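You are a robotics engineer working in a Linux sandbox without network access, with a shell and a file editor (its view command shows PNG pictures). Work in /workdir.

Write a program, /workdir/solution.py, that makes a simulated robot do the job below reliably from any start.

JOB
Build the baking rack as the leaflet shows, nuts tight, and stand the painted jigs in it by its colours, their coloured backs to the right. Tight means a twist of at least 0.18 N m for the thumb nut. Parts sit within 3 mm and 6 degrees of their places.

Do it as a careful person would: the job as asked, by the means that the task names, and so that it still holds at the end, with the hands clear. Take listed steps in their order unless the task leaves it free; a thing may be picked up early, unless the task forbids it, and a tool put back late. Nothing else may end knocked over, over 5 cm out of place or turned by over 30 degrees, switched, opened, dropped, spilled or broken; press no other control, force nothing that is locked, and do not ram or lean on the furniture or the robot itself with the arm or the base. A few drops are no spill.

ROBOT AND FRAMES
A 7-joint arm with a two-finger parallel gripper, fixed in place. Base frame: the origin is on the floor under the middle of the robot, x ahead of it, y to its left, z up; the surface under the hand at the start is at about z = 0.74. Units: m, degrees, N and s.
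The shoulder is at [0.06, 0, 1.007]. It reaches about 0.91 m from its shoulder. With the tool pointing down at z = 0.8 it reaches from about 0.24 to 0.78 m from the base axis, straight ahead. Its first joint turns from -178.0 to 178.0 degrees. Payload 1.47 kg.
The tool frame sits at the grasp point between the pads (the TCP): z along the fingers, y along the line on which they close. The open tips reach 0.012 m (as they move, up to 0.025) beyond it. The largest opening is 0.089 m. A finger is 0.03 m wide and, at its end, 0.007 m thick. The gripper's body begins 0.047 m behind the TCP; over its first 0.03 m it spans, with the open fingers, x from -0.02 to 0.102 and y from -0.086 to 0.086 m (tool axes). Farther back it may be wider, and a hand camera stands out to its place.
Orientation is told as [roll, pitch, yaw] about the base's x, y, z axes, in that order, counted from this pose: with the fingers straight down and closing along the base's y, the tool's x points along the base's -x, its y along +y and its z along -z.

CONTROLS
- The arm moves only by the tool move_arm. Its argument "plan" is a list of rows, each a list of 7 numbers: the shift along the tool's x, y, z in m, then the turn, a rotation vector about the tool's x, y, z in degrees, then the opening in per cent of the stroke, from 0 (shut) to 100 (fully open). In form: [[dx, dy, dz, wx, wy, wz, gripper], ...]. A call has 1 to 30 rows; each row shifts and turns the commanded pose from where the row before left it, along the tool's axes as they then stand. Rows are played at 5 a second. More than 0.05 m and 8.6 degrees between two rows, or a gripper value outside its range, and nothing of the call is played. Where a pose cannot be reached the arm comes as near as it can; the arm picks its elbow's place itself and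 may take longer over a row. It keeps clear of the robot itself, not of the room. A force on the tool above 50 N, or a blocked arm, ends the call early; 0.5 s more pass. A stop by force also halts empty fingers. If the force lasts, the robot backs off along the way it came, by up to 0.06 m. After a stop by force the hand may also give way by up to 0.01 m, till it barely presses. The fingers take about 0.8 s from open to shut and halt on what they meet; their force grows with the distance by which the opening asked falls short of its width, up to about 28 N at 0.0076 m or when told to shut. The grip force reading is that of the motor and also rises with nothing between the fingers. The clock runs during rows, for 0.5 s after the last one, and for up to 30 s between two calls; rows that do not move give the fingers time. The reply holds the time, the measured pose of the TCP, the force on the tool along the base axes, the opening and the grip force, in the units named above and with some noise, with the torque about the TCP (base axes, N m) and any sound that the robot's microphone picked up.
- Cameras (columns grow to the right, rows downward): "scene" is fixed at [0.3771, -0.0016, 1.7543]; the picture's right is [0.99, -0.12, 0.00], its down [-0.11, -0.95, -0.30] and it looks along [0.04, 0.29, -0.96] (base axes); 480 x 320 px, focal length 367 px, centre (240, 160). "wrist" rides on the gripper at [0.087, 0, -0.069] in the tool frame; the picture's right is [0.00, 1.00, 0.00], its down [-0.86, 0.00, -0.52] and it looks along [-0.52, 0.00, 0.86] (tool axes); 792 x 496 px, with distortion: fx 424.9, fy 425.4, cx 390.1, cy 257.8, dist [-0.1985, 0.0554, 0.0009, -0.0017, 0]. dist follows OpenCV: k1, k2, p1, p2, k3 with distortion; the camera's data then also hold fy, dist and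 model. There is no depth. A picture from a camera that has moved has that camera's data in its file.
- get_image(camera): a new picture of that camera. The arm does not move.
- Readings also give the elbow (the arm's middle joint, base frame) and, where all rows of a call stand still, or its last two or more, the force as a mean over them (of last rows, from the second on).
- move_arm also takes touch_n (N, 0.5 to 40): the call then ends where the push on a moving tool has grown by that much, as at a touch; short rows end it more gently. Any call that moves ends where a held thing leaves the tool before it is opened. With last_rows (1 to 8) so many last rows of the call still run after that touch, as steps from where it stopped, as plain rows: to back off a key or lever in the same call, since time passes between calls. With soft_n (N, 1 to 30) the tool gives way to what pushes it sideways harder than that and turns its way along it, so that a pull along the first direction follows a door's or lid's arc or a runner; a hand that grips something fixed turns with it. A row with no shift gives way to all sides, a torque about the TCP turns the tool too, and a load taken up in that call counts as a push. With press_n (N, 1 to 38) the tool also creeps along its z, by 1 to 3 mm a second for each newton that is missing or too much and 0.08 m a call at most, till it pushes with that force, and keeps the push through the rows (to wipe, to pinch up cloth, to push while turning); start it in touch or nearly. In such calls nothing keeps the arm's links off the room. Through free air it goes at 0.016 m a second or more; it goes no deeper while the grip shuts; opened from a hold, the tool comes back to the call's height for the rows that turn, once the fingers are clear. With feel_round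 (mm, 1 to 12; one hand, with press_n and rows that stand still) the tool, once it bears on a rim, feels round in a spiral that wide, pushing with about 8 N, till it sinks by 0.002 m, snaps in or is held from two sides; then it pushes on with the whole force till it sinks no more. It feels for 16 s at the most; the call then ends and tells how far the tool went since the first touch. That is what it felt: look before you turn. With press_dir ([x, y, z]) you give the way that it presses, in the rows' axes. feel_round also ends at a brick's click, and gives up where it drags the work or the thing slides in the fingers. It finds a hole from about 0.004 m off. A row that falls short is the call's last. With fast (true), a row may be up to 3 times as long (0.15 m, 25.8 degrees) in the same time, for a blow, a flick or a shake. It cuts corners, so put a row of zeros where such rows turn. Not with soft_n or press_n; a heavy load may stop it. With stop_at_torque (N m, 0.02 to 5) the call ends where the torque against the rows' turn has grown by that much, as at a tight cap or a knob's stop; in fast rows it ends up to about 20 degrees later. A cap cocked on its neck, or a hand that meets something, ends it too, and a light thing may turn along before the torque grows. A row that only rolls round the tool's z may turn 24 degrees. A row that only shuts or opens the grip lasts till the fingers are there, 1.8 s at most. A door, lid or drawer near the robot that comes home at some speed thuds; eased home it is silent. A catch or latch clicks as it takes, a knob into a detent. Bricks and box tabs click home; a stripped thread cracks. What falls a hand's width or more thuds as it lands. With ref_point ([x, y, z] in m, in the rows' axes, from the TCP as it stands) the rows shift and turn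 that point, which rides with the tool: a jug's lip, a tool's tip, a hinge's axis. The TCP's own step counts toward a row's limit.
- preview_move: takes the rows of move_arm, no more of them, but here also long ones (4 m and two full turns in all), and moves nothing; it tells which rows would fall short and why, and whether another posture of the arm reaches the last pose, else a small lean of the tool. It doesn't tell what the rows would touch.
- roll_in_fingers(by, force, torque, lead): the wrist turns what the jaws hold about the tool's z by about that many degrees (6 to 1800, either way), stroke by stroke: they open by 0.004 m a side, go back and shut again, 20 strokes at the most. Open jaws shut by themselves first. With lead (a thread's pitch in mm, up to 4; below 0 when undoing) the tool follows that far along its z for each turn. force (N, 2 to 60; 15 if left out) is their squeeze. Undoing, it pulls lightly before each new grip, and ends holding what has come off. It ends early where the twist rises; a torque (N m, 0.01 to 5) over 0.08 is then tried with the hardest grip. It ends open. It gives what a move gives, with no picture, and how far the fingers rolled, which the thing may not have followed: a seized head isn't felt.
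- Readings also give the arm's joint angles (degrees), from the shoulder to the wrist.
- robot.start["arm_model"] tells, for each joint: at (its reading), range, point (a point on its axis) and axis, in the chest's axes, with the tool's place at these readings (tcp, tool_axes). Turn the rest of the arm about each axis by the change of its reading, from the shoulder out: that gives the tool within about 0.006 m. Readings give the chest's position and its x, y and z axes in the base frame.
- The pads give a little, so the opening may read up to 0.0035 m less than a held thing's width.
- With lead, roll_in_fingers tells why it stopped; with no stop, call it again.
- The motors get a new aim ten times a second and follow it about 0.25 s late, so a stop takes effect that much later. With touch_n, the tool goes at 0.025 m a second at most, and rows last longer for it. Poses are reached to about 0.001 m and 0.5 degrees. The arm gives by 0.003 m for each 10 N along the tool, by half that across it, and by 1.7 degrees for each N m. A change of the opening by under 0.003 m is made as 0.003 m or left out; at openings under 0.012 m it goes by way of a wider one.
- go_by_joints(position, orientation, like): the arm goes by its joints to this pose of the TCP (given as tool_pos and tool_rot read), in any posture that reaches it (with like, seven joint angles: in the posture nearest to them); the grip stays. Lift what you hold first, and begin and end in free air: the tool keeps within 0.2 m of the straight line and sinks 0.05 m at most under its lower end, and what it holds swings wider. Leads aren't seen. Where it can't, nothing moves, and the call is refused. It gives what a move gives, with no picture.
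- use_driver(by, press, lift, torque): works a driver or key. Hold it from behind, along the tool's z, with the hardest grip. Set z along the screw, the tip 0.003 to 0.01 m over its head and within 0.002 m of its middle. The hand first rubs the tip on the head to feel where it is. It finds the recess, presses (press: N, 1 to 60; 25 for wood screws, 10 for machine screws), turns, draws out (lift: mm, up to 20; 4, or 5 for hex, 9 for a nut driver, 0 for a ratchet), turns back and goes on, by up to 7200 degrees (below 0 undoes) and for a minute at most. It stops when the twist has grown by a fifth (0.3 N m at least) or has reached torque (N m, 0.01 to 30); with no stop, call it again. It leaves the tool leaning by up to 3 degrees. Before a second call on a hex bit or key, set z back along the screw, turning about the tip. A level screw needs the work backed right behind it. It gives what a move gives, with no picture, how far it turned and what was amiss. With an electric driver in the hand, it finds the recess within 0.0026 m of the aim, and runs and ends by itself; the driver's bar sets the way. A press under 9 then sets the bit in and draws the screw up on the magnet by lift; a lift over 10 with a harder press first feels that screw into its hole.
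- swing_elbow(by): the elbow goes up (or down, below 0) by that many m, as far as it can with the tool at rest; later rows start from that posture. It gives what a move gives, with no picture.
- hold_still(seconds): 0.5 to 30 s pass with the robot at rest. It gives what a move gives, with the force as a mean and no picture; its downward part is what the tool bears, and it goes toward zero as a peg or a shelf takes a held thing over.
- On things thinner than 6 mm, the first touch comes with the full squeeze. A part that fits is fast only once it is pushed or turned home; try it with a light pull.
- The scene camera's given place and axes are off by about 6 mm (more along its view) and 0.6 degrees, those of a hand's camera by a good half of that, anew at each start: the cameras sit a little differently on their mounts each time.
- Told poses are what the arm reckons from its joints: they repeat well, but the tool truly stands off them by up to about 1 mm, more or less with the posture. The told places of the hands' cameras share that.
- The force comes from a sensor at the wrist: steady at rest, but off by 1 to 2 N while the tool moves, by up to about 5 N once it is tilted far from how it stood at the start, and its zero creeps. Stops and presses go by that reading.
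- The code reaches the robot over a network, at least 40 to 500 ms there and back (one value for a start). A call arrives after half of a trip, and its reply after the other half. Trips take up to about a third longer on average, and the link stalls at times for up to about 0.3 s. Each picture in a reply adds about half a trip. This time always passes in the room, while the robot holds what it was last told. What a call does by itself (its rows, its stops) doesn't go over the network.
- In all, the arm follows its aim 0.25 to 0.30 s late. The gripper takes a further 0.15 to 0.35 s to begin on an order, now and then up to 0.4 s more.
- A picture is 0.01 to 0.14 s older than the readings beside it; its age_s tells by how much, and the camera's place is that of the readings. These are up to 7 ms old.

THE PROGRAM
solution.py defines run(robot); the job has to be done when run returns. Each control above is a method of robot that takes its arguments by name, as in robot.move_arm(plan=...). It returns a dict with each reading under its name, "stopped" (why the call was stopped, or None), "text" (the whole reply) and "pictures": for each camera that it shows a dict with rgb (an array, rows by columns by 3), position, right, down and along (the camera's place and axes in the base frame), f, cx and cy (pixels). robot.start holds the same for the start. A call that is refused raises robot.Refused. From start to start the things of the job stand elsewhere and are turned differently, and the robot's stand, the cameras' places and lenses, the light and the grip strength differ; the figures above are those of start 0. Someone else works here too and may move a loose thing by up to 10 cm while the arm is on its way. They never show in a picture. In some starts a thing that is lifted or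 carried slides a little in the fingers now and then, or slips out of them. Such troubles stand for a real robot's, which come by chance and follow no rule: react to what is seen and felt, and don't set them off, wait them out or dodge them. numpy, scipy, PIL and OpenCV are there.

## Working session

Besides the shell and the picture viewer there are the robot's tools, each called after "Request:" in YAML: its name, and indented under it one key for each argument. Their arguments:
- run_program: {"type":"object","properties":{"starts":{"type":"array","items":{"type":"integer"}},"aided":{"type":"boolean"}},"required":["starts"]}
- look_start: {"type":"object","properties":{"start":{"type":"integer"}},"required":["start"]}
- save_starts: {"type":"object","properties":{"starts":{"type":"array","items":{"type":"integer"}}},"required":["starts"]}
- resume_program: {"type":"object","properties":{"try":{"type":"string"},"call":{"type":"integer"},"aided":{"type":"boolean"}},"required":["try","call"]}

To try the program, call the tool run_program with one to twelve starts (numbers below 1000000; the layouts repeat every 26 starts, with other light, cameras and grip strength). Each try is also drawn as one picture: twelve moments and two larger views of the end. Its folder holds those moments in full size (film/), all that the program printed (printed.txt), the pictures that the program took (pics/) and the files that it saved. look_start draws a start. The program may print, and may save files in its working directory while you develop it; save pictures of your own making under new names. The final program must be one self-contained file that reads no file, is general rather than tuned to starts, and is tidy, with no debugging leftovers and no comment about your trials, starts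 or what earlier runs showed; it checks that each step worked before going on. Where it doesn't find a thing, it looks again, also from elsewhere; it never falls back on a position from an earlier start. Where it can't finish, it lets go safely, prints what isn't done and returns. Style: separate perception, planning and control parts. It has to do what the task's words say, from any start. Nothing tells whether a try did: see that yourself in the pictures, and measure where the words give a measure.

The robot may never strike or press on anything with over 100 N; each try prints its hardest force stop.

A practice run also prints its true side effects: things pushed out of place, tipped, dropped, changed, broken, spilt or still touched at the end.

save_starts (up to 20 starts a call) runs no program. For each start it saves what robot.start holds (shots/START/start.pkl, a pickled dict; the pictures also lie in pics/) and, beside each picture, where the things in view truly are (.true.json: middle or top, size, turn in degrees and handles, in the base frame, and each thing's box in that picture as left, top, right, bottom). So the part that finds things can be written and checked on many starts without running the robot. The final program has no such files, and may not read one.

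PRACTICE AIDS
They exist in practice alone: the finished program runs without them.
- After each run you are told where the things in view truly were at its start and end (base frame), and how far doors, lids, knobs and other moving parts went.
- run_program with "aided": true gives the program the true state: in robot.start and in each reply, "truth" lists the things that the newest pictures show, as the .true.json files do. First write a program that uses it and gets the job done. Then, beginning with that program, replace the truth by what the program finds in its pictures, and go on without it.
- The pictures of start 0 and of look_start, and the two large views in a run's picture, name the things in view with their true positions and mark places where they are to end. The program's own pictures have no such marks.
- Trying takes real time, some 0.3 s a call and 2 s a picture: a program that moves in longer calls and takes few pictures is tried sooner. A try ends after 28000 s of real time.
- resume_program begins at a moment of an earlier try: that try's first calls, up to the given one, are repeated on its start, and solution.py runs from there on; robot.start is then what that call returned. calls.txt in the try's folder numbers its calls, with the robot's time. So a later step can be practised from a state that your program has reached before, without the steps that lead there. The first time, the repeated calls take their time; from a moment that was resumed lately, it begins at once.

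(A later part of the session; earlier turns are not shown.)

```bash
cd /workdir && cat src/00_head* src/10_geometry* src/20_shapes*
```

```text
"""Builds the baking rack and stands the painted jigs in it.

Perception: a small network labels the pixels of the wrist camera's pictures, and models of the
parts are fitted to the labelled regions.
Planning: grasps, places and routes are enumerated and tried against the arm's reach and the things
that were seen.
Control: guarded moves pick each part up, seat it and check the result.

Lengths are in metres unless they are marked as millimetres; angles are in degrees. A pose is a
4 x 4 matrix.
"""

import base64
import functools
import itertools
from dataclasses import dataclass, field, replace

import cv2
import numpy as np
from scipy.sparse import csr_matrix
from scipy.sparse.csgraph import dijkstra
from scipy.spatial import KDTree
from scipy.spatial.transform import Rotation

# ======================================================================================
# Geometry
# ======================================================================================

MM = 1e-3
X, Y, Z = np.eye(3)
TOOL_DOWN = np.diag([-1.0, 1.0, -1.0])      # the tool's axes at roll = pitch = yaw = 0


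def unit(v):
    v = np.asarray(v, float)
    return v / np.maximum(np.linalg.norm(v, axis=-1, keepdims=True), 1e-12)


def rot(axis, degrees):
    return cv2.Rodrigues(unit(axis) * np.radians(degrees))[0]


def rotvec(R):
    return Rotation.from_matrix(R).as_rotvec()


def turn_onto(a, b):
    """The least rotation that takes the direction a to the direction b."""
    return rot(np.cross(a, b), angle_between(a, b))


def pose(R=None, p=(0, 0, 0)):
    T = np.eye(4)
    if R is not None:
        T[:3, :3] = R
    T[:3, 3] = p
    return T


def flat_pose(x, y, z, yaw):
    return pose(rot(Z, yaw), (x, y, z))


def level(T, z):
    return flat_pose(*T[:2, 3], z, heading(T[:3, 0]))


def rigid(T):
    """The pose with its axes made exactly square again."""
    return pose(axes_from(T[:3, 2], T[:3, 0]), T[:3, 3])


def inverse(T):
    return pose(T[:3, :3].T, -T[:3, :3].T @ T[:3, 3])


def apply(T, points):
    return np.asarray(points) @ T[:3, :3].T + T[:3, 3]


def shifted(T, offset):
    return pose(T[:3, :3], T[:3, 3] + offset)


def twist(step):
    """The small motion (shift, rotation vector) as a pose."""
    return pose(cv2.Rodrigues(np.array(step[3:6], float))[0], step[:3])


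def axes_from(z, x):
    """The rotation whose z axis is z and whose x axis is as near to x as can be."""
    z = unit(z)
    y = unit(np.cross(z, x))
    return np.column_stack([np.cross(y, z), y, z])


def angle_between(a, b):
    return np.degrees(np.arccos(np.clip(unit(a) @ unit(b), -1, 1)))


def heading(v):
    return np.degrees(np.arctan2(v[1], v[0]))


def direction(degrees):
    return np.array([np.cos(np.radians(degrees)), np.sin(np.radians(degrees)), 0.0])


def distance(a, b):
    return float(np.linalg.norm(np.asarray(a) - b))


def turn_between(A, B):
    return np.degrees(np.linalg.norm(rotvec(A[:3, :3].T @ B[:3, :3])))


def blend(A, B, share):
    turn = Rotation.from_rotvec(share * rotvec(A[:3, :3].T @ B[:3, :3])).as_matrix()
    return pose(A[:3, :3] @ turn, A[:3, 3] + share * (B[:3, 3] - A[:3, 3]))
# ======================================================================================
# Models of the things (dimensions in millimetres)
# ======================================================================================

# What a pixel can show, one bit each.
(FLOOR, TABLE, WOOD, PAPER, PLATE, HOLDER_TOP, BAR_TOP, FLANK, HOLE, STUD, BRASS, BRASS_END, KNURL,
 NUT_TOP, BELLY, EYE, WIRE, BLUE, BRONZE, PINK, GREEN, FINGER) = (1 << bit for bit in range(22))
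COLOURS = {"blue": BLUE, "bronze": BRONZE, "pink": PINK, "green": GREEN}
PAINT = BLUE | BRONZE | PINK | GREEN
BRIGHT_METAL = HOLDER_TOP | BAR_TOP
GREY_METAL = PLATE | FLOOR                        # from close by, the two look alike

PLATE_HEIGHT = 8
STUD_X = 106
BAR_HEIGHT, EAR_THICKNESS, BAR_WIDTH = 28, 10, 18
BAR_SLOTS = (-72, -36, 0, 36, 72)
HOLDER_HEIGHT = 30
HOLDER_SLOTS = tuple(itertools.product((-22, 22), (-92, -46, 0, 46, 92)))
NUT_HEIGHT, NUT_WIDTH = 15, 25
SPACER_WIDTH = 14
JIG_THICKNESS = 12
JIG_HEAD = np.array([-4.5, 0, 23]) * MM          # where a jig's head is thickest
JIG_HOOK = np.array([4, 0, -38.5]) * MM          # the lowest point of its hook
JIG_IN_SLOT = pose(rot(Y, -7), np.array([-8.5, 0, 14]) * MM)   # seen from the mouth of the slot
JIG_ENTERING = pose(rot(Y, -4), np.array([-6, 0, 14]) * MM)    # with its hook in the slot's middle
JIG_EDGES = pose(rot(Y, 8), np.array([-5.1, 0, 22]) * MM)      # x runs across its head, belly to back
FACET_ANGLE = 13.5            # belly and back are ridges: pinched there, a jig spins onto a facet


def by_the_edges(hold):
    """Whether a tool with this pose in a jig's frame pinches its belly and its back."""
    return abs(hold[0, 1]) > 0.7


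def spin_in(hold):
    x, y, _ = JIG_EDGES[:3, :3].T @ hold[:3, 1]
    return np.degrees(np.arctan(y / x))


def facet_of(hold):
    return 1 if spin_in(hold) > 0 else -1


def on_facet(hold, side):
    """The hold on a jig's edges once the jig has spun onto the facet on this side of its back."""
    return JIG_EDGES @ pose(rot(Z, side * FACET_ANGLE - spin_in(hold))) @ inverse(JIG_EDGES) @ hold


def circle(radius, z, centre=(0, 0), count=20):
    angles = np.arange(count) * 2 * np.pi / count
    return np.column_stack([centre[0] + radius * np.cos(angles),
                            centre[1] + radius * np.sin(angles), np.full(count, z)])


def rectangle(half_x, half_y, z, centre=(0, 0)):
    return np.array([[centre[0] + a * half_x, centre[1] + b * half_y, z]
                     for a, b in ((1, -1), (1, 1), (-1, 1), (-1, -1))], float)


def spread_over(quads, spacing):
    """Points all over four-cornered faces, about `spacing` apart."""
    points = []
    for a, b, c, d in quads:
        u, v = (np.linspace(0, 1, int(max(distance(p, q), distance(r, s)) / spacing) + 2)[:, None]
                for p, q, r, s in ((a, b, d, c), (a, d, b, c)))
        near, far = a + u * (b - a), d + u * (c - d)
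        points.append((near + v[:, None] * (far - near)).reshape(-1, 3))
    return np.vstack(points)


def thinned(points, spacing):
    cells = np.round(points / spacing).astype(int) @ (1, 1 << 16, 1 << 32)
    return points[np.unique(cells, return_index=True)[1]]


class Shape:
    """A surface of labelled faces. The labels in `body` together make up its silhouette."""

    def __init__(self, name, body=0):
        self.name, self.body = name, body
        self.faces, self.face_labels, self.edges = [], [], []
        self.boxes = []                           # (pose, half sizes) of its solid cores
        self.wire = np.zeros((0, 3))

    def loft(self, rings, labels):
        """Joins rings that run anticlockwise, from the bottom to the top."""
        rings = np.array(rings, float) * MM
        rows, count = len(rings) - 1, rings.shape[1]
        labels = np.broadcast_to(np.reshape(labels, (rows, -1)), (rows, count))
        onward = np.roll(rings, -1, axis=1)
        quads = np.stack([rings[:-1], onward[:-1], onward[1:], rings[1:]], axis=2)
        normals = unit(np.cross(quads[:, :, 2] - quads[:, :, 0], quads[:, :, 3] - quads[:, :, 1]))
        self.faces += list(quads.reshape(-1, 4, 3))
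        self.face_labels += list(labels.ravel())

        def side(i, j):
            return normals[i, j], labels[i, j], quads[i, j].mean(axis=0)

        for i, j in itertools.product(range(rows), range(count)):
            self.edges.append((rings[i, j], rings[i + 1, j], side(i, j), side(i, j - 1)))
            if i:
                self.edges.append((rings[i, j], onward[i, j], side(i, j), side(i - 1, j)))
        return self

    def block(self, half_x, half_y, bottom, top, top_label, side_label=0):
        self.solid((0, 0, (bottom + top) / 2), (half_x, half_y, (top - bottom) / 2))
        return self.loft([rectangle(0, 0, bottom), rectangle(half_x, half_y, bottom),
                          rectangle(half_x, half_y, top), rectangle(0, 0, top)],
                         [side_label, side_label, top_label])

    def solid(self, centre, half_sizes, turn=None):
        self.boxes.append((pose(turn, np.array(centre) * MM), np.array(half_sizes) * MM))
        return self

    def lathe(self, profile, labels, centre=(0, 0), count=20):
        return self.loft([circle(radius, z, centre, count) for radius, z in profile], labels)

    def patch(self, rim, label, hole=False):
        """A flat outline that has `label` inside it or, if it is a hole, around it."""
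        rim = np.array(rim, float) * MM
        middle = rim.mean(axis=0)
        normal = unit(np.cross(rim[1] - rim[0], rim[2] - rim[1]))
        for a, b in zip(rim, np.roll(rim, -1, axis=0)):
            toward = a + b - middle if hole else middle
            self.edges.append((a, b, (normal, label, toward), (normal, 0, toward)))
        return self

    def finish(self, spacing):
        """Samples the edges for fitting, the faces for searching and both for collision checks."""
        starts, ends = (np.array([edge[k] for edge in self.edges]) for k in (0, 1))
        normals, labels, middles = (np.array([[edge[2][k], edge[3][k]] for edge in self.edges])
                                    for k in range(3))
        counts = np.ceil(np.linalg.norm(ends - starts, axis=1) / (spacing * MM) - 1e-6).astype(int)
        index = np.repeat(np.arange(len(counts)), counts)
        shares = np.concatenate([(np.arange(n) + 0.5) / n for n in counts if n])
        self.points = starts[index] + (ends - starts)[index] * shares[:, None]
        self.tangents = unit(ends - starts)[index]
        self.normals, self.labels = normals[index], labels[index]
        self.inward = unit(middles[index] - self.points[:, None])

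        self.skin = thinned(np.vstack([spread_over(self.faces, spacing * 0.6 * MM), self.wire]), MM)

        faces, rng = np.array(self.faces), np.random.default_rng(0)
        areas = np.cross(faces[:, 2] - faces[:, 0], faces[:, 3] - faces[:, 1])
        sizes = np.cumsum(np.linalg.norm(areas, axis=1))
        index = np.searchsorted(sizes, (np.arange(100) + 0.5) / 100 * sizes[-1])
        self.marks = np.einsum("nk,nki->ni", rng.dirichlet(np.ones(4), 100), faces[index])
        self.mark_normals, self.mark_labels = unit(areas[index]), np.array(self.face_labels)[index]
        return self

    def outline(self, eye, up=Z):
        """The edge samples at which a region ends, seen from `eye`; `up` is the vertical.

        Gives their points, their tangents, the directions into the region and its labels."""
        facing = np.einsum("nki,ni->nk", self.normals, unit(eye - self.points))
        side = np.argmax(np.where(self.labels != 0, facing, -1), axis=1)
        index = np.arange(len(side))
        labels, near, far = self.labels[index, side], facing[index, side], facing[index, 1 - side]
        silhouette = (near > 0) & (far <= 0)
        border = (near > 0.15) & (far > 0) & (self.labels[:, 0] != self.labels[:, 1])
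        keep = (silhouette | border) & (labels != 0)
        labels = np.where(silhouette & ((labels & self.body) != 0), self.body, labels)
        along = np.diff(self.wire, axis=0)
        return (np.vstack([self.points[keep], self.wire[1:] - along / 2]),
                np.vstack([self.tangents[keep], unit(along)]),
                np.vstack([self.inward[index, side][keep], np.tile([0.6, 0.8, 0], (len(along), 1))]),
                np.concatenate([labels[keep], np.full(len(along), WIRE)]))


def make_stand():
    """x runs to the right and y to the rear, where the long studs are."""
    shape = Shape("stand").block(124.8, 62.3, 0, 7.7, GREY_METAL)
    for x, (y, top) in itertools.product((-STUD_X, STUD_X), ((36, 78), (-36, 52.2))):
        shape.lathe([(2.9, 8), (2.9, top - 1), (1.9, top), (0, top)], [STUD] * 3, (x, y), 10)
    return shape.finish(3)


def make_bar():
    shape = Shape("bar").block(118, 9.1, BAR_HEIGHT - EAR_THICKNESS, BAR_HEIGHT, BRIGHT_METAL)
    shape.block(92.5, 9.1, 0, BAR_HEIGHT - EAR_THICKNESS, 0)
    for x in (-STUD_X, STUD_X):
        shape.patch(circle(3.45, BAR_HEIGHT, (x, 0), 12), BRIGHT_METAL, hole=True)
    for x in BAR_SLOTS:
        shape.patch(rectangle(12, 2.9, BAR_HEIGHT, (x, 0)), BRIGHT_METAL, hole=True)
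    return shape.finish(3)


def make_fallen_bar():
    """A bar that lies on its side, with its top toward y."""
    half = np.array([(92.5, -14), (92.5, 4), (118, 4), (118, 14)])
    rim = np.vstack([half, half[::-1] * (-1, 1)])
    rings = [np.insert(ring, 2, z, axis=1) for ring, z in ((rim, 0), (rim, 18.2), (0 * rim + (0, 9), 18.2))]
    return Shape("fallen bar").solid((0, 0, 9), (92.5, 14, 9)).loft(rings, [0, BRIGHT_METAL | PLATE]).finish(3)


def make_holder():
    shape = Shape("holder").block(43.1, 110.1, 0, 30.2, BRIGHT_METAL)
    for centre in HOLDER_SLOTS:
        shape.patch(rectangle(12, 2.9, 30.2, centre), BRIGHT_METAL, hole=True)
    return shape.finish(3)


def make_peg_board():
    shape = Shape("peg board", WOOD).block(53, 114.5, 0, 12, WOOD, WOOD)
    for centre in itertools.product((-25, 25), (-84, -28, 28, 84)):
        shape.lathe([(2.5, 12), (2.5, 19), (0, 19)], [0, 0], centre, 6)
    return shape.finish(3)


def make_other_board():
    """The board of the other job; what stands on it counts as one block."""
    shape = Shape("other board", WOOD).block(64, 125.5, 0, 12, WOOD, WOOD)
    return shape.loft([rectangle(48, 108, 12), rectangle(48, 108, 55), rectangle(0, 0, 55)], [0, 0]).finish(3)


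def make_leaflet():
    """Its foot lies along x, and it leans back toward y."""
    lean = rot(X, 60)
    sheet = rectangle(210, 150, 0, (0, 156)) @ lean.T
    shape = Shape("leaflet").patch(sheet, PAPER).loft([sheet, sheet * 0 + sheet.mean(axis=0)], [0])
    shape.loft([rectangle(330, 10, 500, (0, 200)), rectangle(330, 0, 510, (0, 200))], [0])   # the wall
    return shape.solid(lean @ (0, 156, -3), (211, 156, 3), lean).finish(6)


def make_spacer(name, length):
    end = length / 2 - 0.2
    profile = [(0, -end), (3.2, -end), (7.05, -end), (7.05, end), (3.2, end), (0, end)]
    shape = Shape(name, BRASS | BRASS_END | HOLE)
    shape.length = length
    shape.solid((0, 0, 0), (6.5, 6.5, length / 2 + 1))
    return shape.lathe(profile, [HOLE, BRASS_END, BRASS, BRASS_END, HOLE]).finish(2)


class Nut(Shape):
    """A knurled disc on a collar. Its flat faces are told from the knurl only when they are level."""

    def __init__(self):
        super().__init__("nut", KNURL | NUT_TOP | HOLE)
        profile = [(0, -7.4), (2.9, -7.4), (7, -7.4), (7, -2.1), (12.1, -2.1), (12.4, -1.5),
                   (12.4, 6.8), (12.1, 7.4), (2.9, 7.4), (0, 7.4)]
        self.lathe(profile, [HOLE] + [NUT_TOP] * 3 + [KNURL] * 3 + [NUT_TOP, HOLE], count=24)
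        self.solid((0, 0, 2.5), (11, 11, 6)).finish(2.5)
        self.length, self.mark_labels[:] = NUT_HEIGHT, self.body

    def outline(self, eye, up=Z):
        points, tangents, inward, labels = super().outline(eye)
        rays = points - eye
        at_disc = points + rays * (-1.5 * MM - points[:, 2:]) / rays[:, 2:]
        rim = (points[:, 2] > -2.2 * MM) & (np.hypot(*points[:, :2].T) > 9 * MM)
        keep = np.where(labels == self.body, rim | (np.hypot(*at_disc[:, :2].T) > 12.4 * MM), abs(up[2]) > 0.85)
        return points[keep], tangents[keep], inward[keep], labels[keep]


def make_jig():
    """z runs from the hook to the nose, x from the white belly to the coloured back."""
    sections = [                                 # z, back, belly, half thickness, paint line
        (-8.2, -4.2, -4.2, 0, -4.2), (-8.2, -2.1, -6.3, 2.1, -4.2), (-6.7, -1.3, -7.1, 2.9, -4.2),
        (-0.5, -1.4, -7, 2.8, -4.2), (0.5, -0.9, -7.5, 3, -4.2), (5, 1.8, -10.3, 4.3, -4.6),
        (10, 3.55, -12.6, 5.4, -5.3), (16, 5, -14.7, 5.9, -5.8), (22, 6.2, -15.4, 6.1, -5.9),
        (27, 7.05, -14.2, 6, -5.1), (31, 7, -11.5, 5.4, -3.5), (35, 6.6, -6.8, 4.2, -0.8),
        (38.3, 5.2, -1.3, 2.2, 2.4), (40, 3.25, 3.25, 0, 3.25)]
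    rings = []
    for z, back, belly, thickness, line in sections:
        middle, half = (back + belly) / 2, (back - belly) / 2
        edge = np.arccos((line - middle) / max(half, 1e-3))
        angles = np.concatenate([np.linspace(-edge, edge, 11)[:-1],
                                 np.linspace(edge, 2 * np.pi - edge, 11)[:-1]])
        rings.append(np.column_stack([middle + half * np.cos(angles), thickness * np.sin(angles),
                                      np.full(20, z)]))
    labels = np.full((len(rings) - 1, 20), PAINT)
    labels[4:, 10:] = BELLY
    shape = Shape("jig", PAINT | BELLY | EYE).loft(rings, labels)
    shape.solid((-4, 0, 20), (10, 6, 15))
    for turn in (-90, 90):
        shape.patch(circle(3.4, 5.9, count=10) @ rot(X, turn).T + (0, 0, 28.9), EYE)
    bend = np.radians(np.linspace(180, 360, 12))
    shape.wire = MM * np.vstack([
        np.linspace((-4.2, 0, -9), (-4.4, 0, -29.5), 10)[:-1],
        np.column_stack([4 + 8.4 * np.cos(bend), 0 * bend, -29.5 + 8.4 * np.sin(bend)]),
        np.linspace((12.4, 0, -29.5), (12.4, 0, -15), 7)[1:]])
    return shape.finish(2.5)


def fingertip(opening):
    """How far the fingers reach beyond the TCP."""
    return float(np.interp(opening, (0.02, 0.03, 0.04, 0.053, 0.07, 0.089),
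                           (0.025, 0.0246, 0.0237, 0.0217, 0.018, 0.012)))


def make_open_fingers():
    """The tips of the fully opened fingers, in the tool's frame."""
    shape = Shape("fingers", FINGER)
    for side in (0, 180):
        rings = [rectangle(half, depth, y, (0, -middle)) @ (rot(Z, side) @ rot(X, -90)).T
                 for half, depth, middle, y in ((0, 0, -7, 44.4), (14.3, 17, -6.8, 44.4),
                                                (14.7, 17, -6.1, 46.6), (14.7, 17, -6.1, 52.2),
                                                (0, 0, -7, 52.2))]
        shape.loft(rings, [FINGER] * 4)
    shape.edges = [edge for edge in shape.edges if max(edge[0][2], edge[1][2]) > 0]
    return shape.finish(1.5)


STAND, BAR, HOLDER, PEG_BOARD = make_stand(), make_bar(), make_holder(), make_peg_board()
OTHER_BOARD, LEAFLET, OPEN_FINGERS = make_other_board(), make_leaflet(), make_open_fingers()
LONG_SPACER, SHORT_SPACER = make_spacer("long spacer", 50), make_spacer("short spacer", 24)
NUT, JIG, FALLEN_BAR = Nut(), make_jig(), make_fallen_bar()
BARS = (BAR, FALLEN_BAR)
SMALL_PARTS = (LONG_SPACER, SHORT_SPACER, NUT, JIG)
GOOD_FIT = 0.35                                   # the least quality of a fit that counts as found


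def resting_turns(shape):
    """The ways in which a small part can come to rest on a level top."""
    if shape is JIG:
        return [rot(X, side * 93) @ rot(Z, -side * spin) for side in (1, -1) for spin in (0, FACET_ANGLE)]
    return [rot(X, tilt) for tilt in ((0, 46, 90, 180) if shape is NUT else (0, 90))]


@dataclass(eq=False)
class Thing:
    shape: Shape
    pose: np.ndarray
    colour: str = ""
    views: list = field(default_factory=list)     # the pictures that show it where it now is
    quality: float = 1.0                          # of its fit to them
    handled: float = 0                            # how often the hand has moved it
    doubts: int = 0                               # how often a last look has upset a plan for it
    failed_picks: list = field(default_factory=list)
    idle_runs: int = 0                            # how often a nut was turned without getting tight
    tight: bool = False
    built_in: bool = False

    @property
    def name(self):
        return f"{self.colour} {self.shape.name}".strip()

    @property
    def sure(self):
        return self.built_in or self.quality > GOOD_FIT and len(self.failed_picks) < 2

    @property
    def centre(self):
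        return apply(self.pose, JIG_HEAD) if self.shape is JIG else self.pose[:3, 3]

    @property
    def skin(self):
        return apply(self.pose, self.shape.skin)
```

```bash
cd /workdir && cat src/70_worker* src/80_job*
```

```text
# ======================================================================================
# Control: handling the parts
# ======================================================================================

def unmoved(part, planned, leniency):
    """Whether the part is near enough to the pose for which a move was planned."""
    turned = (turn_between(part.pose, planned) / 1.5 if part.shape is JIG
              else turn_between(part.pose, planned) * 4 if part.shape in BARS
              else angle_between(part.pose[:3, 2], planned[:3, 2]))
    return distance(part.centre, replace(part, pose=planned).centre) < 3 * MM * leniency and turned < 8 * leniency


class Worker(Scout):
    """Carries out single moves. Each one ends with the hand empty and at the travel height."""

    NUT_TORQUE = 0.28         # N m, well over the 0.18 that counts as tight
    THREAD_PITCH = 1.0        # in millimetres
    DRAG_FORCE = 4.5
    STUD_PROBES = [(0, 0), (0, 1.8), (0, -1.8), (1.8, 0), (-1.8, 0), (1.8, 1.8), (-1.8, -1.8)]    # in millimetres
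    SLOT_PROBES = [(0, across) for across in (0, 2.2, -2.2, 4.4, -4.4, 6.6, -6.6)]

    def lower(self, tool, force=5.0, slowly=0.006, via=(), step=0.002):
        """Goes to the pose, feeling for a touch and slowly at the end. Tells how far it stopped short."""
        arm = self.arm
        if distance(arm.aim[:3, 3], tool[:3, 3]) > slowly + 2 * MM:
            back = unit((arm.aim, *via)[-1][:3, 3] - tool[:3, 3])
            arm.move(*via, shifted(tool, slowly * back), step=0.015, touch_n=max(force, 6))
        else:
            arm.stopped = None
        if slowly and not arm.stopped:
            arm.move(tool, step=step, touch_n=force)
        self.check_hold()
        short = distance(arm.tool[:3, 3], tool[:3, 3])
        return short if arm.stopped or short > 2.5 * MM else 0.0

    def check_hold(self):
        if self.held and self.arm.width < 6 * MM:
            raise Trouble(f"the {self.held.name} slipped out of the fingers")

    def approach(self, move):
        """Brings the fingers to just over the part. Gives the tool's pose as the newest pictures have it."""
        arm, scene, part, station = self.arm, self.scene, move.part, move.pick
        planned = part.pose
        if arm.opening < FULL_OPENING:
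            arm.set_opening(FULL_OPENING)
        self.travel(station, self.reach())
        self.confirm(move, planned)
        arm.set_opening(station.opening)
        over = shifted(station.tool, 0.025 * way_out(station.tool) + 0.012 * Z)
        if self.lower(over, slowly=0):
            part.failed_picks.append(station.tool)
            raise Trouble(f"something is in the way of the {part.name}")
        self.confirm(move, planned)
        anchor = JIG_HEAD if part.shape is JIG else inverse(planned)[:3] @ station.tool @ (0, 0, 0.015, 1)
        shift = apply(part.pose, anchor) - apply(planned, anchor)
        turn = rotvec(part.pose[:3, :3] @ planned[:3, :3].T)[2] * (abs(planned[2, 2]) < 0.9 or part.shape in BARS)
        swivel = pose(p=apply(planned, anchor)) @ pose(rot(Z, np.degrees(turn))) @ pose(p=-apply(planned, anchor))
        return shifted(swivel @ station.tool, shift * (1, 1, 0) + max(shift[2], 0) * Z)

    def confirm(self, move, planned):
        """Takes a picture and raises Stale if the plan no longer fits what it shows."""
        part, scene = move.part, self.scene
        changed = scene.update([self.picture()])
        hand = hand_between(move.grasp.width if move.grasp else 0, move.pick.opening)
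        crowded = changed and not Terrain(scene.others(part), scene.table, scene.robot).clears(
            move.pick.tool[None], hand, -MM)[0]
        if (part not in scene.things or not unmoved(part, planned, 1 + part.doubts / 2)
                or (crowded and part.doubts < 4) or (part.quality < 0.15 and part.doubts < 2 and not part.built_in)):
            part.doubts += 1
            raise Stale(planned[:3, 3])

    def grip(self, move):
        arm, part = self.arm, move.part
        tool = self.approach(move)
        if self.lower(tool, 4, via=[shifted(tool, 0.025 * way_out(tool))]) > 3.5 * MM:
            part.failed_picks.append(tool)
            raise Trouble(f"the fingers met something beside the {part.name}")
        arm.set_opening(0)
        if abs(arm.width - move.grasp.width) > (5 if part.shape is JIG else 3.5) * MM:
            part.failed_picks.append(tool)
            if arm.width < 6 * MM and len(part.failed_picks) > 1:
                self.scene.things.remove(part)
            arm.set_opening(move.pick.opening)
            raise Trouble(f"the fingers missed the {part.name}")
        part.doubts, part.failed_picks = 0, part.failed_picks[-1:]
        off = (inverse(tool) @ arm.tool)[:3, 3] * (1, 0, 1)
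        return move.grasp.carried @ pose(p=off)

    def let_go(self, opening):
        arm = self.arm
        arm.set_opening(opening)
        if self.held:
            self.held.pose, self.held.views = arm.tool @ inverse(self.hold), []
        self.held = None
        arm.move(shifted(arm.aim, 0.03 * way_out(arm.aim)), step=0.008)
        self.rise()

    def carry_out(self, move):
        if isinstance(move, Transfer):
            self.transfer(move)
        elif isinstance(move, Tightening):
            self.grip(move)
            self.tighten(move.part, move.goal.pose)
            self.let_go(self.arm.opening)
            self.look_at(move.part.centre, span=0.17)
        elif isinstance(move, Roll):
            self.roll(move)
        elif move.grasp:
            self.pull(move)
        else:
            self.drag(move)

    # ---- sliding

    def drag(self, move):
        arm, part = self.arm, move.part
        tool = self.approach(move)
        arm.rest(3)
        press = {"press_n": max(1.0, self.DRAG_FORCE + arm.force[2]), "press_dir": (-arm.tool[2, :3]).tolist()}
        part.handled += 0.25
        if not self.lower(shifted(tool, -6 * MM * Z), 2, 0.014) or arm.tool[2, 3] > tool[2, 3] + 7 * MM:
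            part.failed_picks.append(tool)
            raise Trouble(f"the fingers did not come to bear on the {part.name}")
        arm.rest(4, **press)
        before, shift = part.centre, move.end[:3, 3] - move.pick.tool[:3, 3]
        arm.move(shifted(arm.aim, shift), step=0.004, **press)
        part.pose, part.views = shifted(part.pose, (arm.tool[:3, 3] - tool[:3, 3]) * (1, 1, 0)), []
        self.rise()
        self.look_at(part.centre)
        if distance(part.centre, before) < 0.4 * np.linalg.norm(shift):
            part.failed_picks.append(tool)

    def pull(self, move):
        arm, stand = self.arm, self.scene.stand
        stand.handled += 1
        self.grip(move)
        start = arm.tool
        arm.move(move.end, step=0.003, touch_n=20)
        self.scene.move_large(stand, level(arm.tool @ inverse(start) @ stand.pose, stand.pose[2, 3]))
        self.let_go(move.pick.opening)
        self.look_at(stand.centre, span=0.3)

    def roll(self, move):
        arm, bar = self.arm, move.part
        self.grip(move)
        correction = arm.tool @ inverse(move.rolling[0])
        rolling, easing = correction @ move.rolling, correction @ move.easing
        arm.move(*rolling[1:], step=0.006)
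        for share in (0.5, 1):                    # the lower finger ends where it was
            arm.move(blend(rolling[-1], easing[0], share))
            arm.set_opening(move.grasp.width + share * (Roll.OPENING - move.grasp.width))
        arm.move(*easing[1:], step=0.003, touch_n=15)
        self.rise()
        self.scene.things.remove(bar)
        self.look_at(bar.centre, 3, 0.27)

    # ---- carrying

    def transfer(self, move):
        arm, part = self.arm, move.part
        self.hold = self.grip(move)
        self.held = part
        part.handled += 1
        arm.move(shifted(arm.aim, 0.03 * Z), step=0.005, touch_n=12)
        self.check_hold()
        if arm.stopped:
            part.failed_picks.append(move.pick.tool)
            self.let_go(move.pick.opening)
            raise Trouble(f"the {part.name} is caught on something")
        part.idle_runs = 0
        self.rise()
        self.look_at_held()
        if not self.deliver(move.grasp.width, [move.goal], move.choices):
            print(f"the {part.name} would not go into its place")
            self.recover()
            raise Stale(move.goal.pose[:3, 3])
        self.look_at(part.centre, span=0.17)

    def look_at_held(self):
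        self.check_hold()
        view = self.picture()
        self.hold, self.held.quality = find_hold(view, self.held.shape, self.hold)
        self.held.pose = view.tool @ inverse(self.hold)
        self.scene.update([view], self.held)

    def deliver(self, width, *choices):
        """Takes the held part to the best goal that the first workable choice offers and leaves it.
        Tells whether that worked."""
        part, refusals = self.held, 0
        choices += ([replace(goal, offset=shifted(goal.offset, 3 * MM * Z)) for goal in choices[-1] if not goal.base],)
        for _ in range(4):
            planner = Planner(self.arm.kinematics, part, self.scene.others(part), self.scene.table)
            grasp = Grasp(self.hold, width)
            placings = (planner.placing(grasp, goals) for goals in choices)
            goal, station = next(filter(None, placings), (None, None))
            if goal is None or refusals > (0 if part.shape is JIG and goal.base else 1):
                break
            try:
                self.travel(station, planner.reach)
            except NoWay:
                continue
            self.check_hold()
            if not self.lower(shifted(station.tool, (goal.depth + 0.014) * Z), slowly=0):
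                self.look_at_held()
                tool = goal.pose @ self.hold
                if distance(tool[:3, 3], station.tool[:3, 3]) < 5 * MM and turn_between(tool, station.tool) < 10:
                    if self.seat(goal, tool):
                        self.leave_at(goal, station.opening)
                        return True
                    refusals += 1
            self.rise()
            self.look_at_held()
        return False

    def leave_at(self, goal, opening):
        part = self.held
        if goal.final and part.shape is NUT:
            self.tighten(part, goal.pose)
        self.let_go(max(opening, self.arm.opening))
        if goal.base:
            part.pose = goal.pose @ goal.settling

    def seat(self, goal, tool):
        """Lowers the held part to its goal. Tells whether it may be let go."""
        if goal.base is None:
            return self.lower(shifted(tool, -MM * Z), 3) < 8 * MM
        if self.held.shape is JIG:
            return self.into_slot(goal, tool)
        if self.held.shape is NUT:
            return any(self.probe(goal, tool, spot, THREAD_START - 3 * MM, (THREAD_START + goal.depth) / 2, 2.5)
                       for spot in self.STUD_PROBES)
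        return self.onto_studs(goal, tool)

    @staticmethod
    def over(goal, tool, spot, height):
        return shifted(tool, goal.pose[:3, :3] @ (spot[0] * MM, spot[1] * MM, 0) * (1, 1, 0) + height * Z)

    def probe(self, goal, tool, spot, lowest, entered, force):
        """Feels for the way in at a spot beside the aim. Tells whether the part came lower than `entered`."""
        arm, clear = self.arm, self.over(goal, tool, spot, goal.depth + 3 * MM)
        arm.move(shifted(arm.aim, (clear[2, 3] - arm.aim[2, 3]) * Z), clear, step=0.005, touch_n=8)
        self.lower(self.over(goal, tool, spot, lowest), force, goal.depth + 3 * MM, step=0.0012)
        return arm.tool[2, 3] - tool[2, 3] < entered

    def into_slot(self, goal, tool):
        """Feels across a slot for its mouth and, where the hook begins to go in, pushes it home."""
        spots, sidesteps = list(self.SLOT_PROBES), 2
        while spots:
            spot = spots.pop(0)
            if self.probe(goal, tool, spot, goal.depth - 10 * MM, goal.depth - 2.5 * MM, 3.5):
                if self.lower(self.over(goal, tool, spot, 6 * MM), 7, goal.depth) < 3 * MM:
                    self.lower(self.over(goal, tool, spot, 0), 4, goal.depth)
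                    return True
                if spot[0] == 0 and sidesteps:
                    spots, sidesteps = [(3.5, spot[1]), (-3.5, spot[1]), *spots], sidesteps - 1
        return False

    def onto_studs(self, goal, tool):
        """Lowers a spacer or a bar over its studs, and feels round wherever it hangs."""
        arm = self.arm
        down = {"press_n": 5, "press_dir": (-tool[2, :3]).tolist()}
        arm.move(shifted(tool, (goal.depth + 4 * MM) * Z), step=0.005, touch_n=5)
        for height in (goal.depth - 7 * MM, min(goal.depth - 7 * MM, 0.5 * MM)):
            if self.lower(shifted(arm.aim, (tool[2, 3] + height - arm.aim[2, 3]) * Z), 5, 0.012) > 2.5 * MM:
                arm.rest(3, **down)
                if arm.tool[2, 3] - tool[2, 3] > max(height + MM, 3 * MM):
                    arm.rest(3, feel_round=3, **down)
                self.check_hold()
            if arm.tool[2, 3] - tool[2, 3] > goal.depth - 4.5 * MM:
                return False
            if arm.tool[2, 3] - tool[2, 3] < 2 * MM:
                break
        return True

    def tighten(self, nut, seat):
        """Runs the nut down its stud until it takes the torque. The hand is round the nut."""
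        arm = self.arm
        square = pose(axes_from(-Z, arm.tool[:3, 0]), (*seat[:2, 3], arm.tool[2, 3]))
        if distance(square[:3, 3], arm.tool[:3, 3]) > 2.5 * MM or turn_between(square, arm.tool) > 2.5:
            arm.set_opening((NUT_WIDTH + 9) * MM)
            arm.move(square, step=0.002)
            arm.set_opening(0)
        arm.rest(3, press_n=4)
        self.held = None
        for _ in range(4):
            arm.call("roll_in_fingers", by=1080, force=15, torque=self.NUT_TORQUE, lead=self.THREAD_PITCH)
            arm.opening = arm.width
            if arm.stopped or arm.tool[2, 3] < square[2, 3] - THREAD_START - 2.5 * MM:
                break
        nut.tight = "torque asked for" in (arm.stopped or "")
        nut.pose, nut.views, nut.idle_runs = seat, [], nut.idle_runs + (not nut.tight)

    def recover(self):
        """After a mishap: sets down what the hand holds, clears off and looks at what is where."""
        arm, scene = self.arm, self.scene
        spot = np.append(arm.tool[:2, 3], scene.table)
        if self.held and arm.width > 6 * MM:
            part = self.held
            self.rise()
            self.held.pose = arm.tool @ inverse(self.hold)
            planner = Planner(arm.kinematics, part, scene.others(part), scene.table)
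            if not self.deliver(round(arm.width, 3), table_goals(scene, planner)):
                self.lower(shifted(arm.aim, (scene.table - self.hand().lowest(arm.aim)) * Z), 3)
                self.let_go(arm.width + 9 * MM)
            spot = part.centre
        elif self.held:
            scene.things.remove(self.held)
            self.held = None
        self.rise()
        self.look_at(spot, 3, 0.25)
# ======================================================================================
# The job
# ======================================================================================

class Job:
    MOVES_PER_PLACE = 8
    TIME_LIMIT = 9000         # in seconds

    def __init__(self, robot):
        self.worker = Worker(robot)
        self.scene, self.steps = self.worker.scene, leaflet_steps()
        self.strategy, self.searches = None, 0

    def do(self):
        self.worker.first_survey()
        self.strategy = Strategy(self.worker.arm.kinematics, self.scene, self.steps)
        for _ in range(3):
            for step in self.steps:
                if not self.complete(step) and step[0].shape is not JIG:
                    return
            if self.check_rack():
                return

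    def complete(self, step):
        """Works on one step of the leaflet. Tells whether it is done."""
        patience = 6 + self.MOVES_PER_PLACE * len(self.take_stock(step))
        while (places := self.take_stock(step)) and patience > 0 and self.worker.arm.reading["t"] < self.TIME_LIMIT:
            try:
                patience -= 1 if self.work_toward(places) else 5
            except Stale as stale:
                patience -= 0.5
                self.safely(self.worker.rise)
                self.safely(self.worker.look_at, stale.spot, 2, 0.22)
            except Trouble as trouble:
                patience -= 1
                print(trouble)
                self.safely(self.worker.recover)
        return not places

    def safely(self, action, *arguments):
        try:
            action(*arguments)
        except Trouble as trouble:
            print(f"while sorting that out: {trouble}")
            self.worker.recover()

    def work_toward(self, places):
        """Makes the next move and tells whether there was one. If not, it looks at the parts anew."""
        parts = self.strategy.parts_for(places) + self.scene.all(FALLEN_BAR)
        if self.scene.missing() > self.scene.lost or all(len(part.failed_picks) > 2 for part in parts):
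            self.search()
        move = self.strategy.next_move(places)
        if move:
            self.worker.carry_out(move)
            return True
        print("no move was found for: " + ", ".join(place.name for place in places))
        for part in parts:
            self.worker.look_at(part.centre, 3, 0.17)
        self.search()
        return False

    def search(self):
        """Looks the whole work area over for missing parts, from other points each time."""
        self.searches += 1
        self.scene.update(self.worker.sweep(0.03 * np.sin(2.4 * self.searches), 1))
        self.scene.lost = self.scene.missing()

    def take_stock(self, step):
        """Counts the parts that were seen to sit at places of this step as built in; gives the open places."""
        for place in step:
            for part in filter(place.takes, self.scene.things):
                if (not place.part and part.views and misfit(part, place, self.scene.stand) < 1
                        and (part.shape is not NUT or part.tight)):
                    place.part, part.built_in = part, True
                    part.pose = seated(part, place, self.scene.stand)
        return [place for place in step if not place.part]

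    def check_rack(self):
        """Looks the finished rack over. Tells whether all jigs still stand in their places."""
        rows = [step for step in self.steps if step[0].shape is JIG]
        for place in itertools.chain(*rows):
            if place.part:
                place.part.built_in, place.part = False, None
        self.worker.look_at(self.scene.stand.centre + 0.07 * Z, 4, 0.2)
        return not any([self.take_stock(row) for row in rows])

    def leave(self):
        """Lets go, takes the hand clear and tells what is not done."""
        if self.worker.held:
            self.safely(self.worker.recover)
        self.worker.rise()
        undone = [place.name for step in self.steps for place in step if not place.part]
        print("Not done: " + ", ".join(undone) if undone else "The rack is built and all jigs stand in it.")


def run(robot):
    job = Job(robot)
    try:
        job.do()
    except Trouble as trouble:
        print(f"Giving up: {trouble}")
    job.leave()
```

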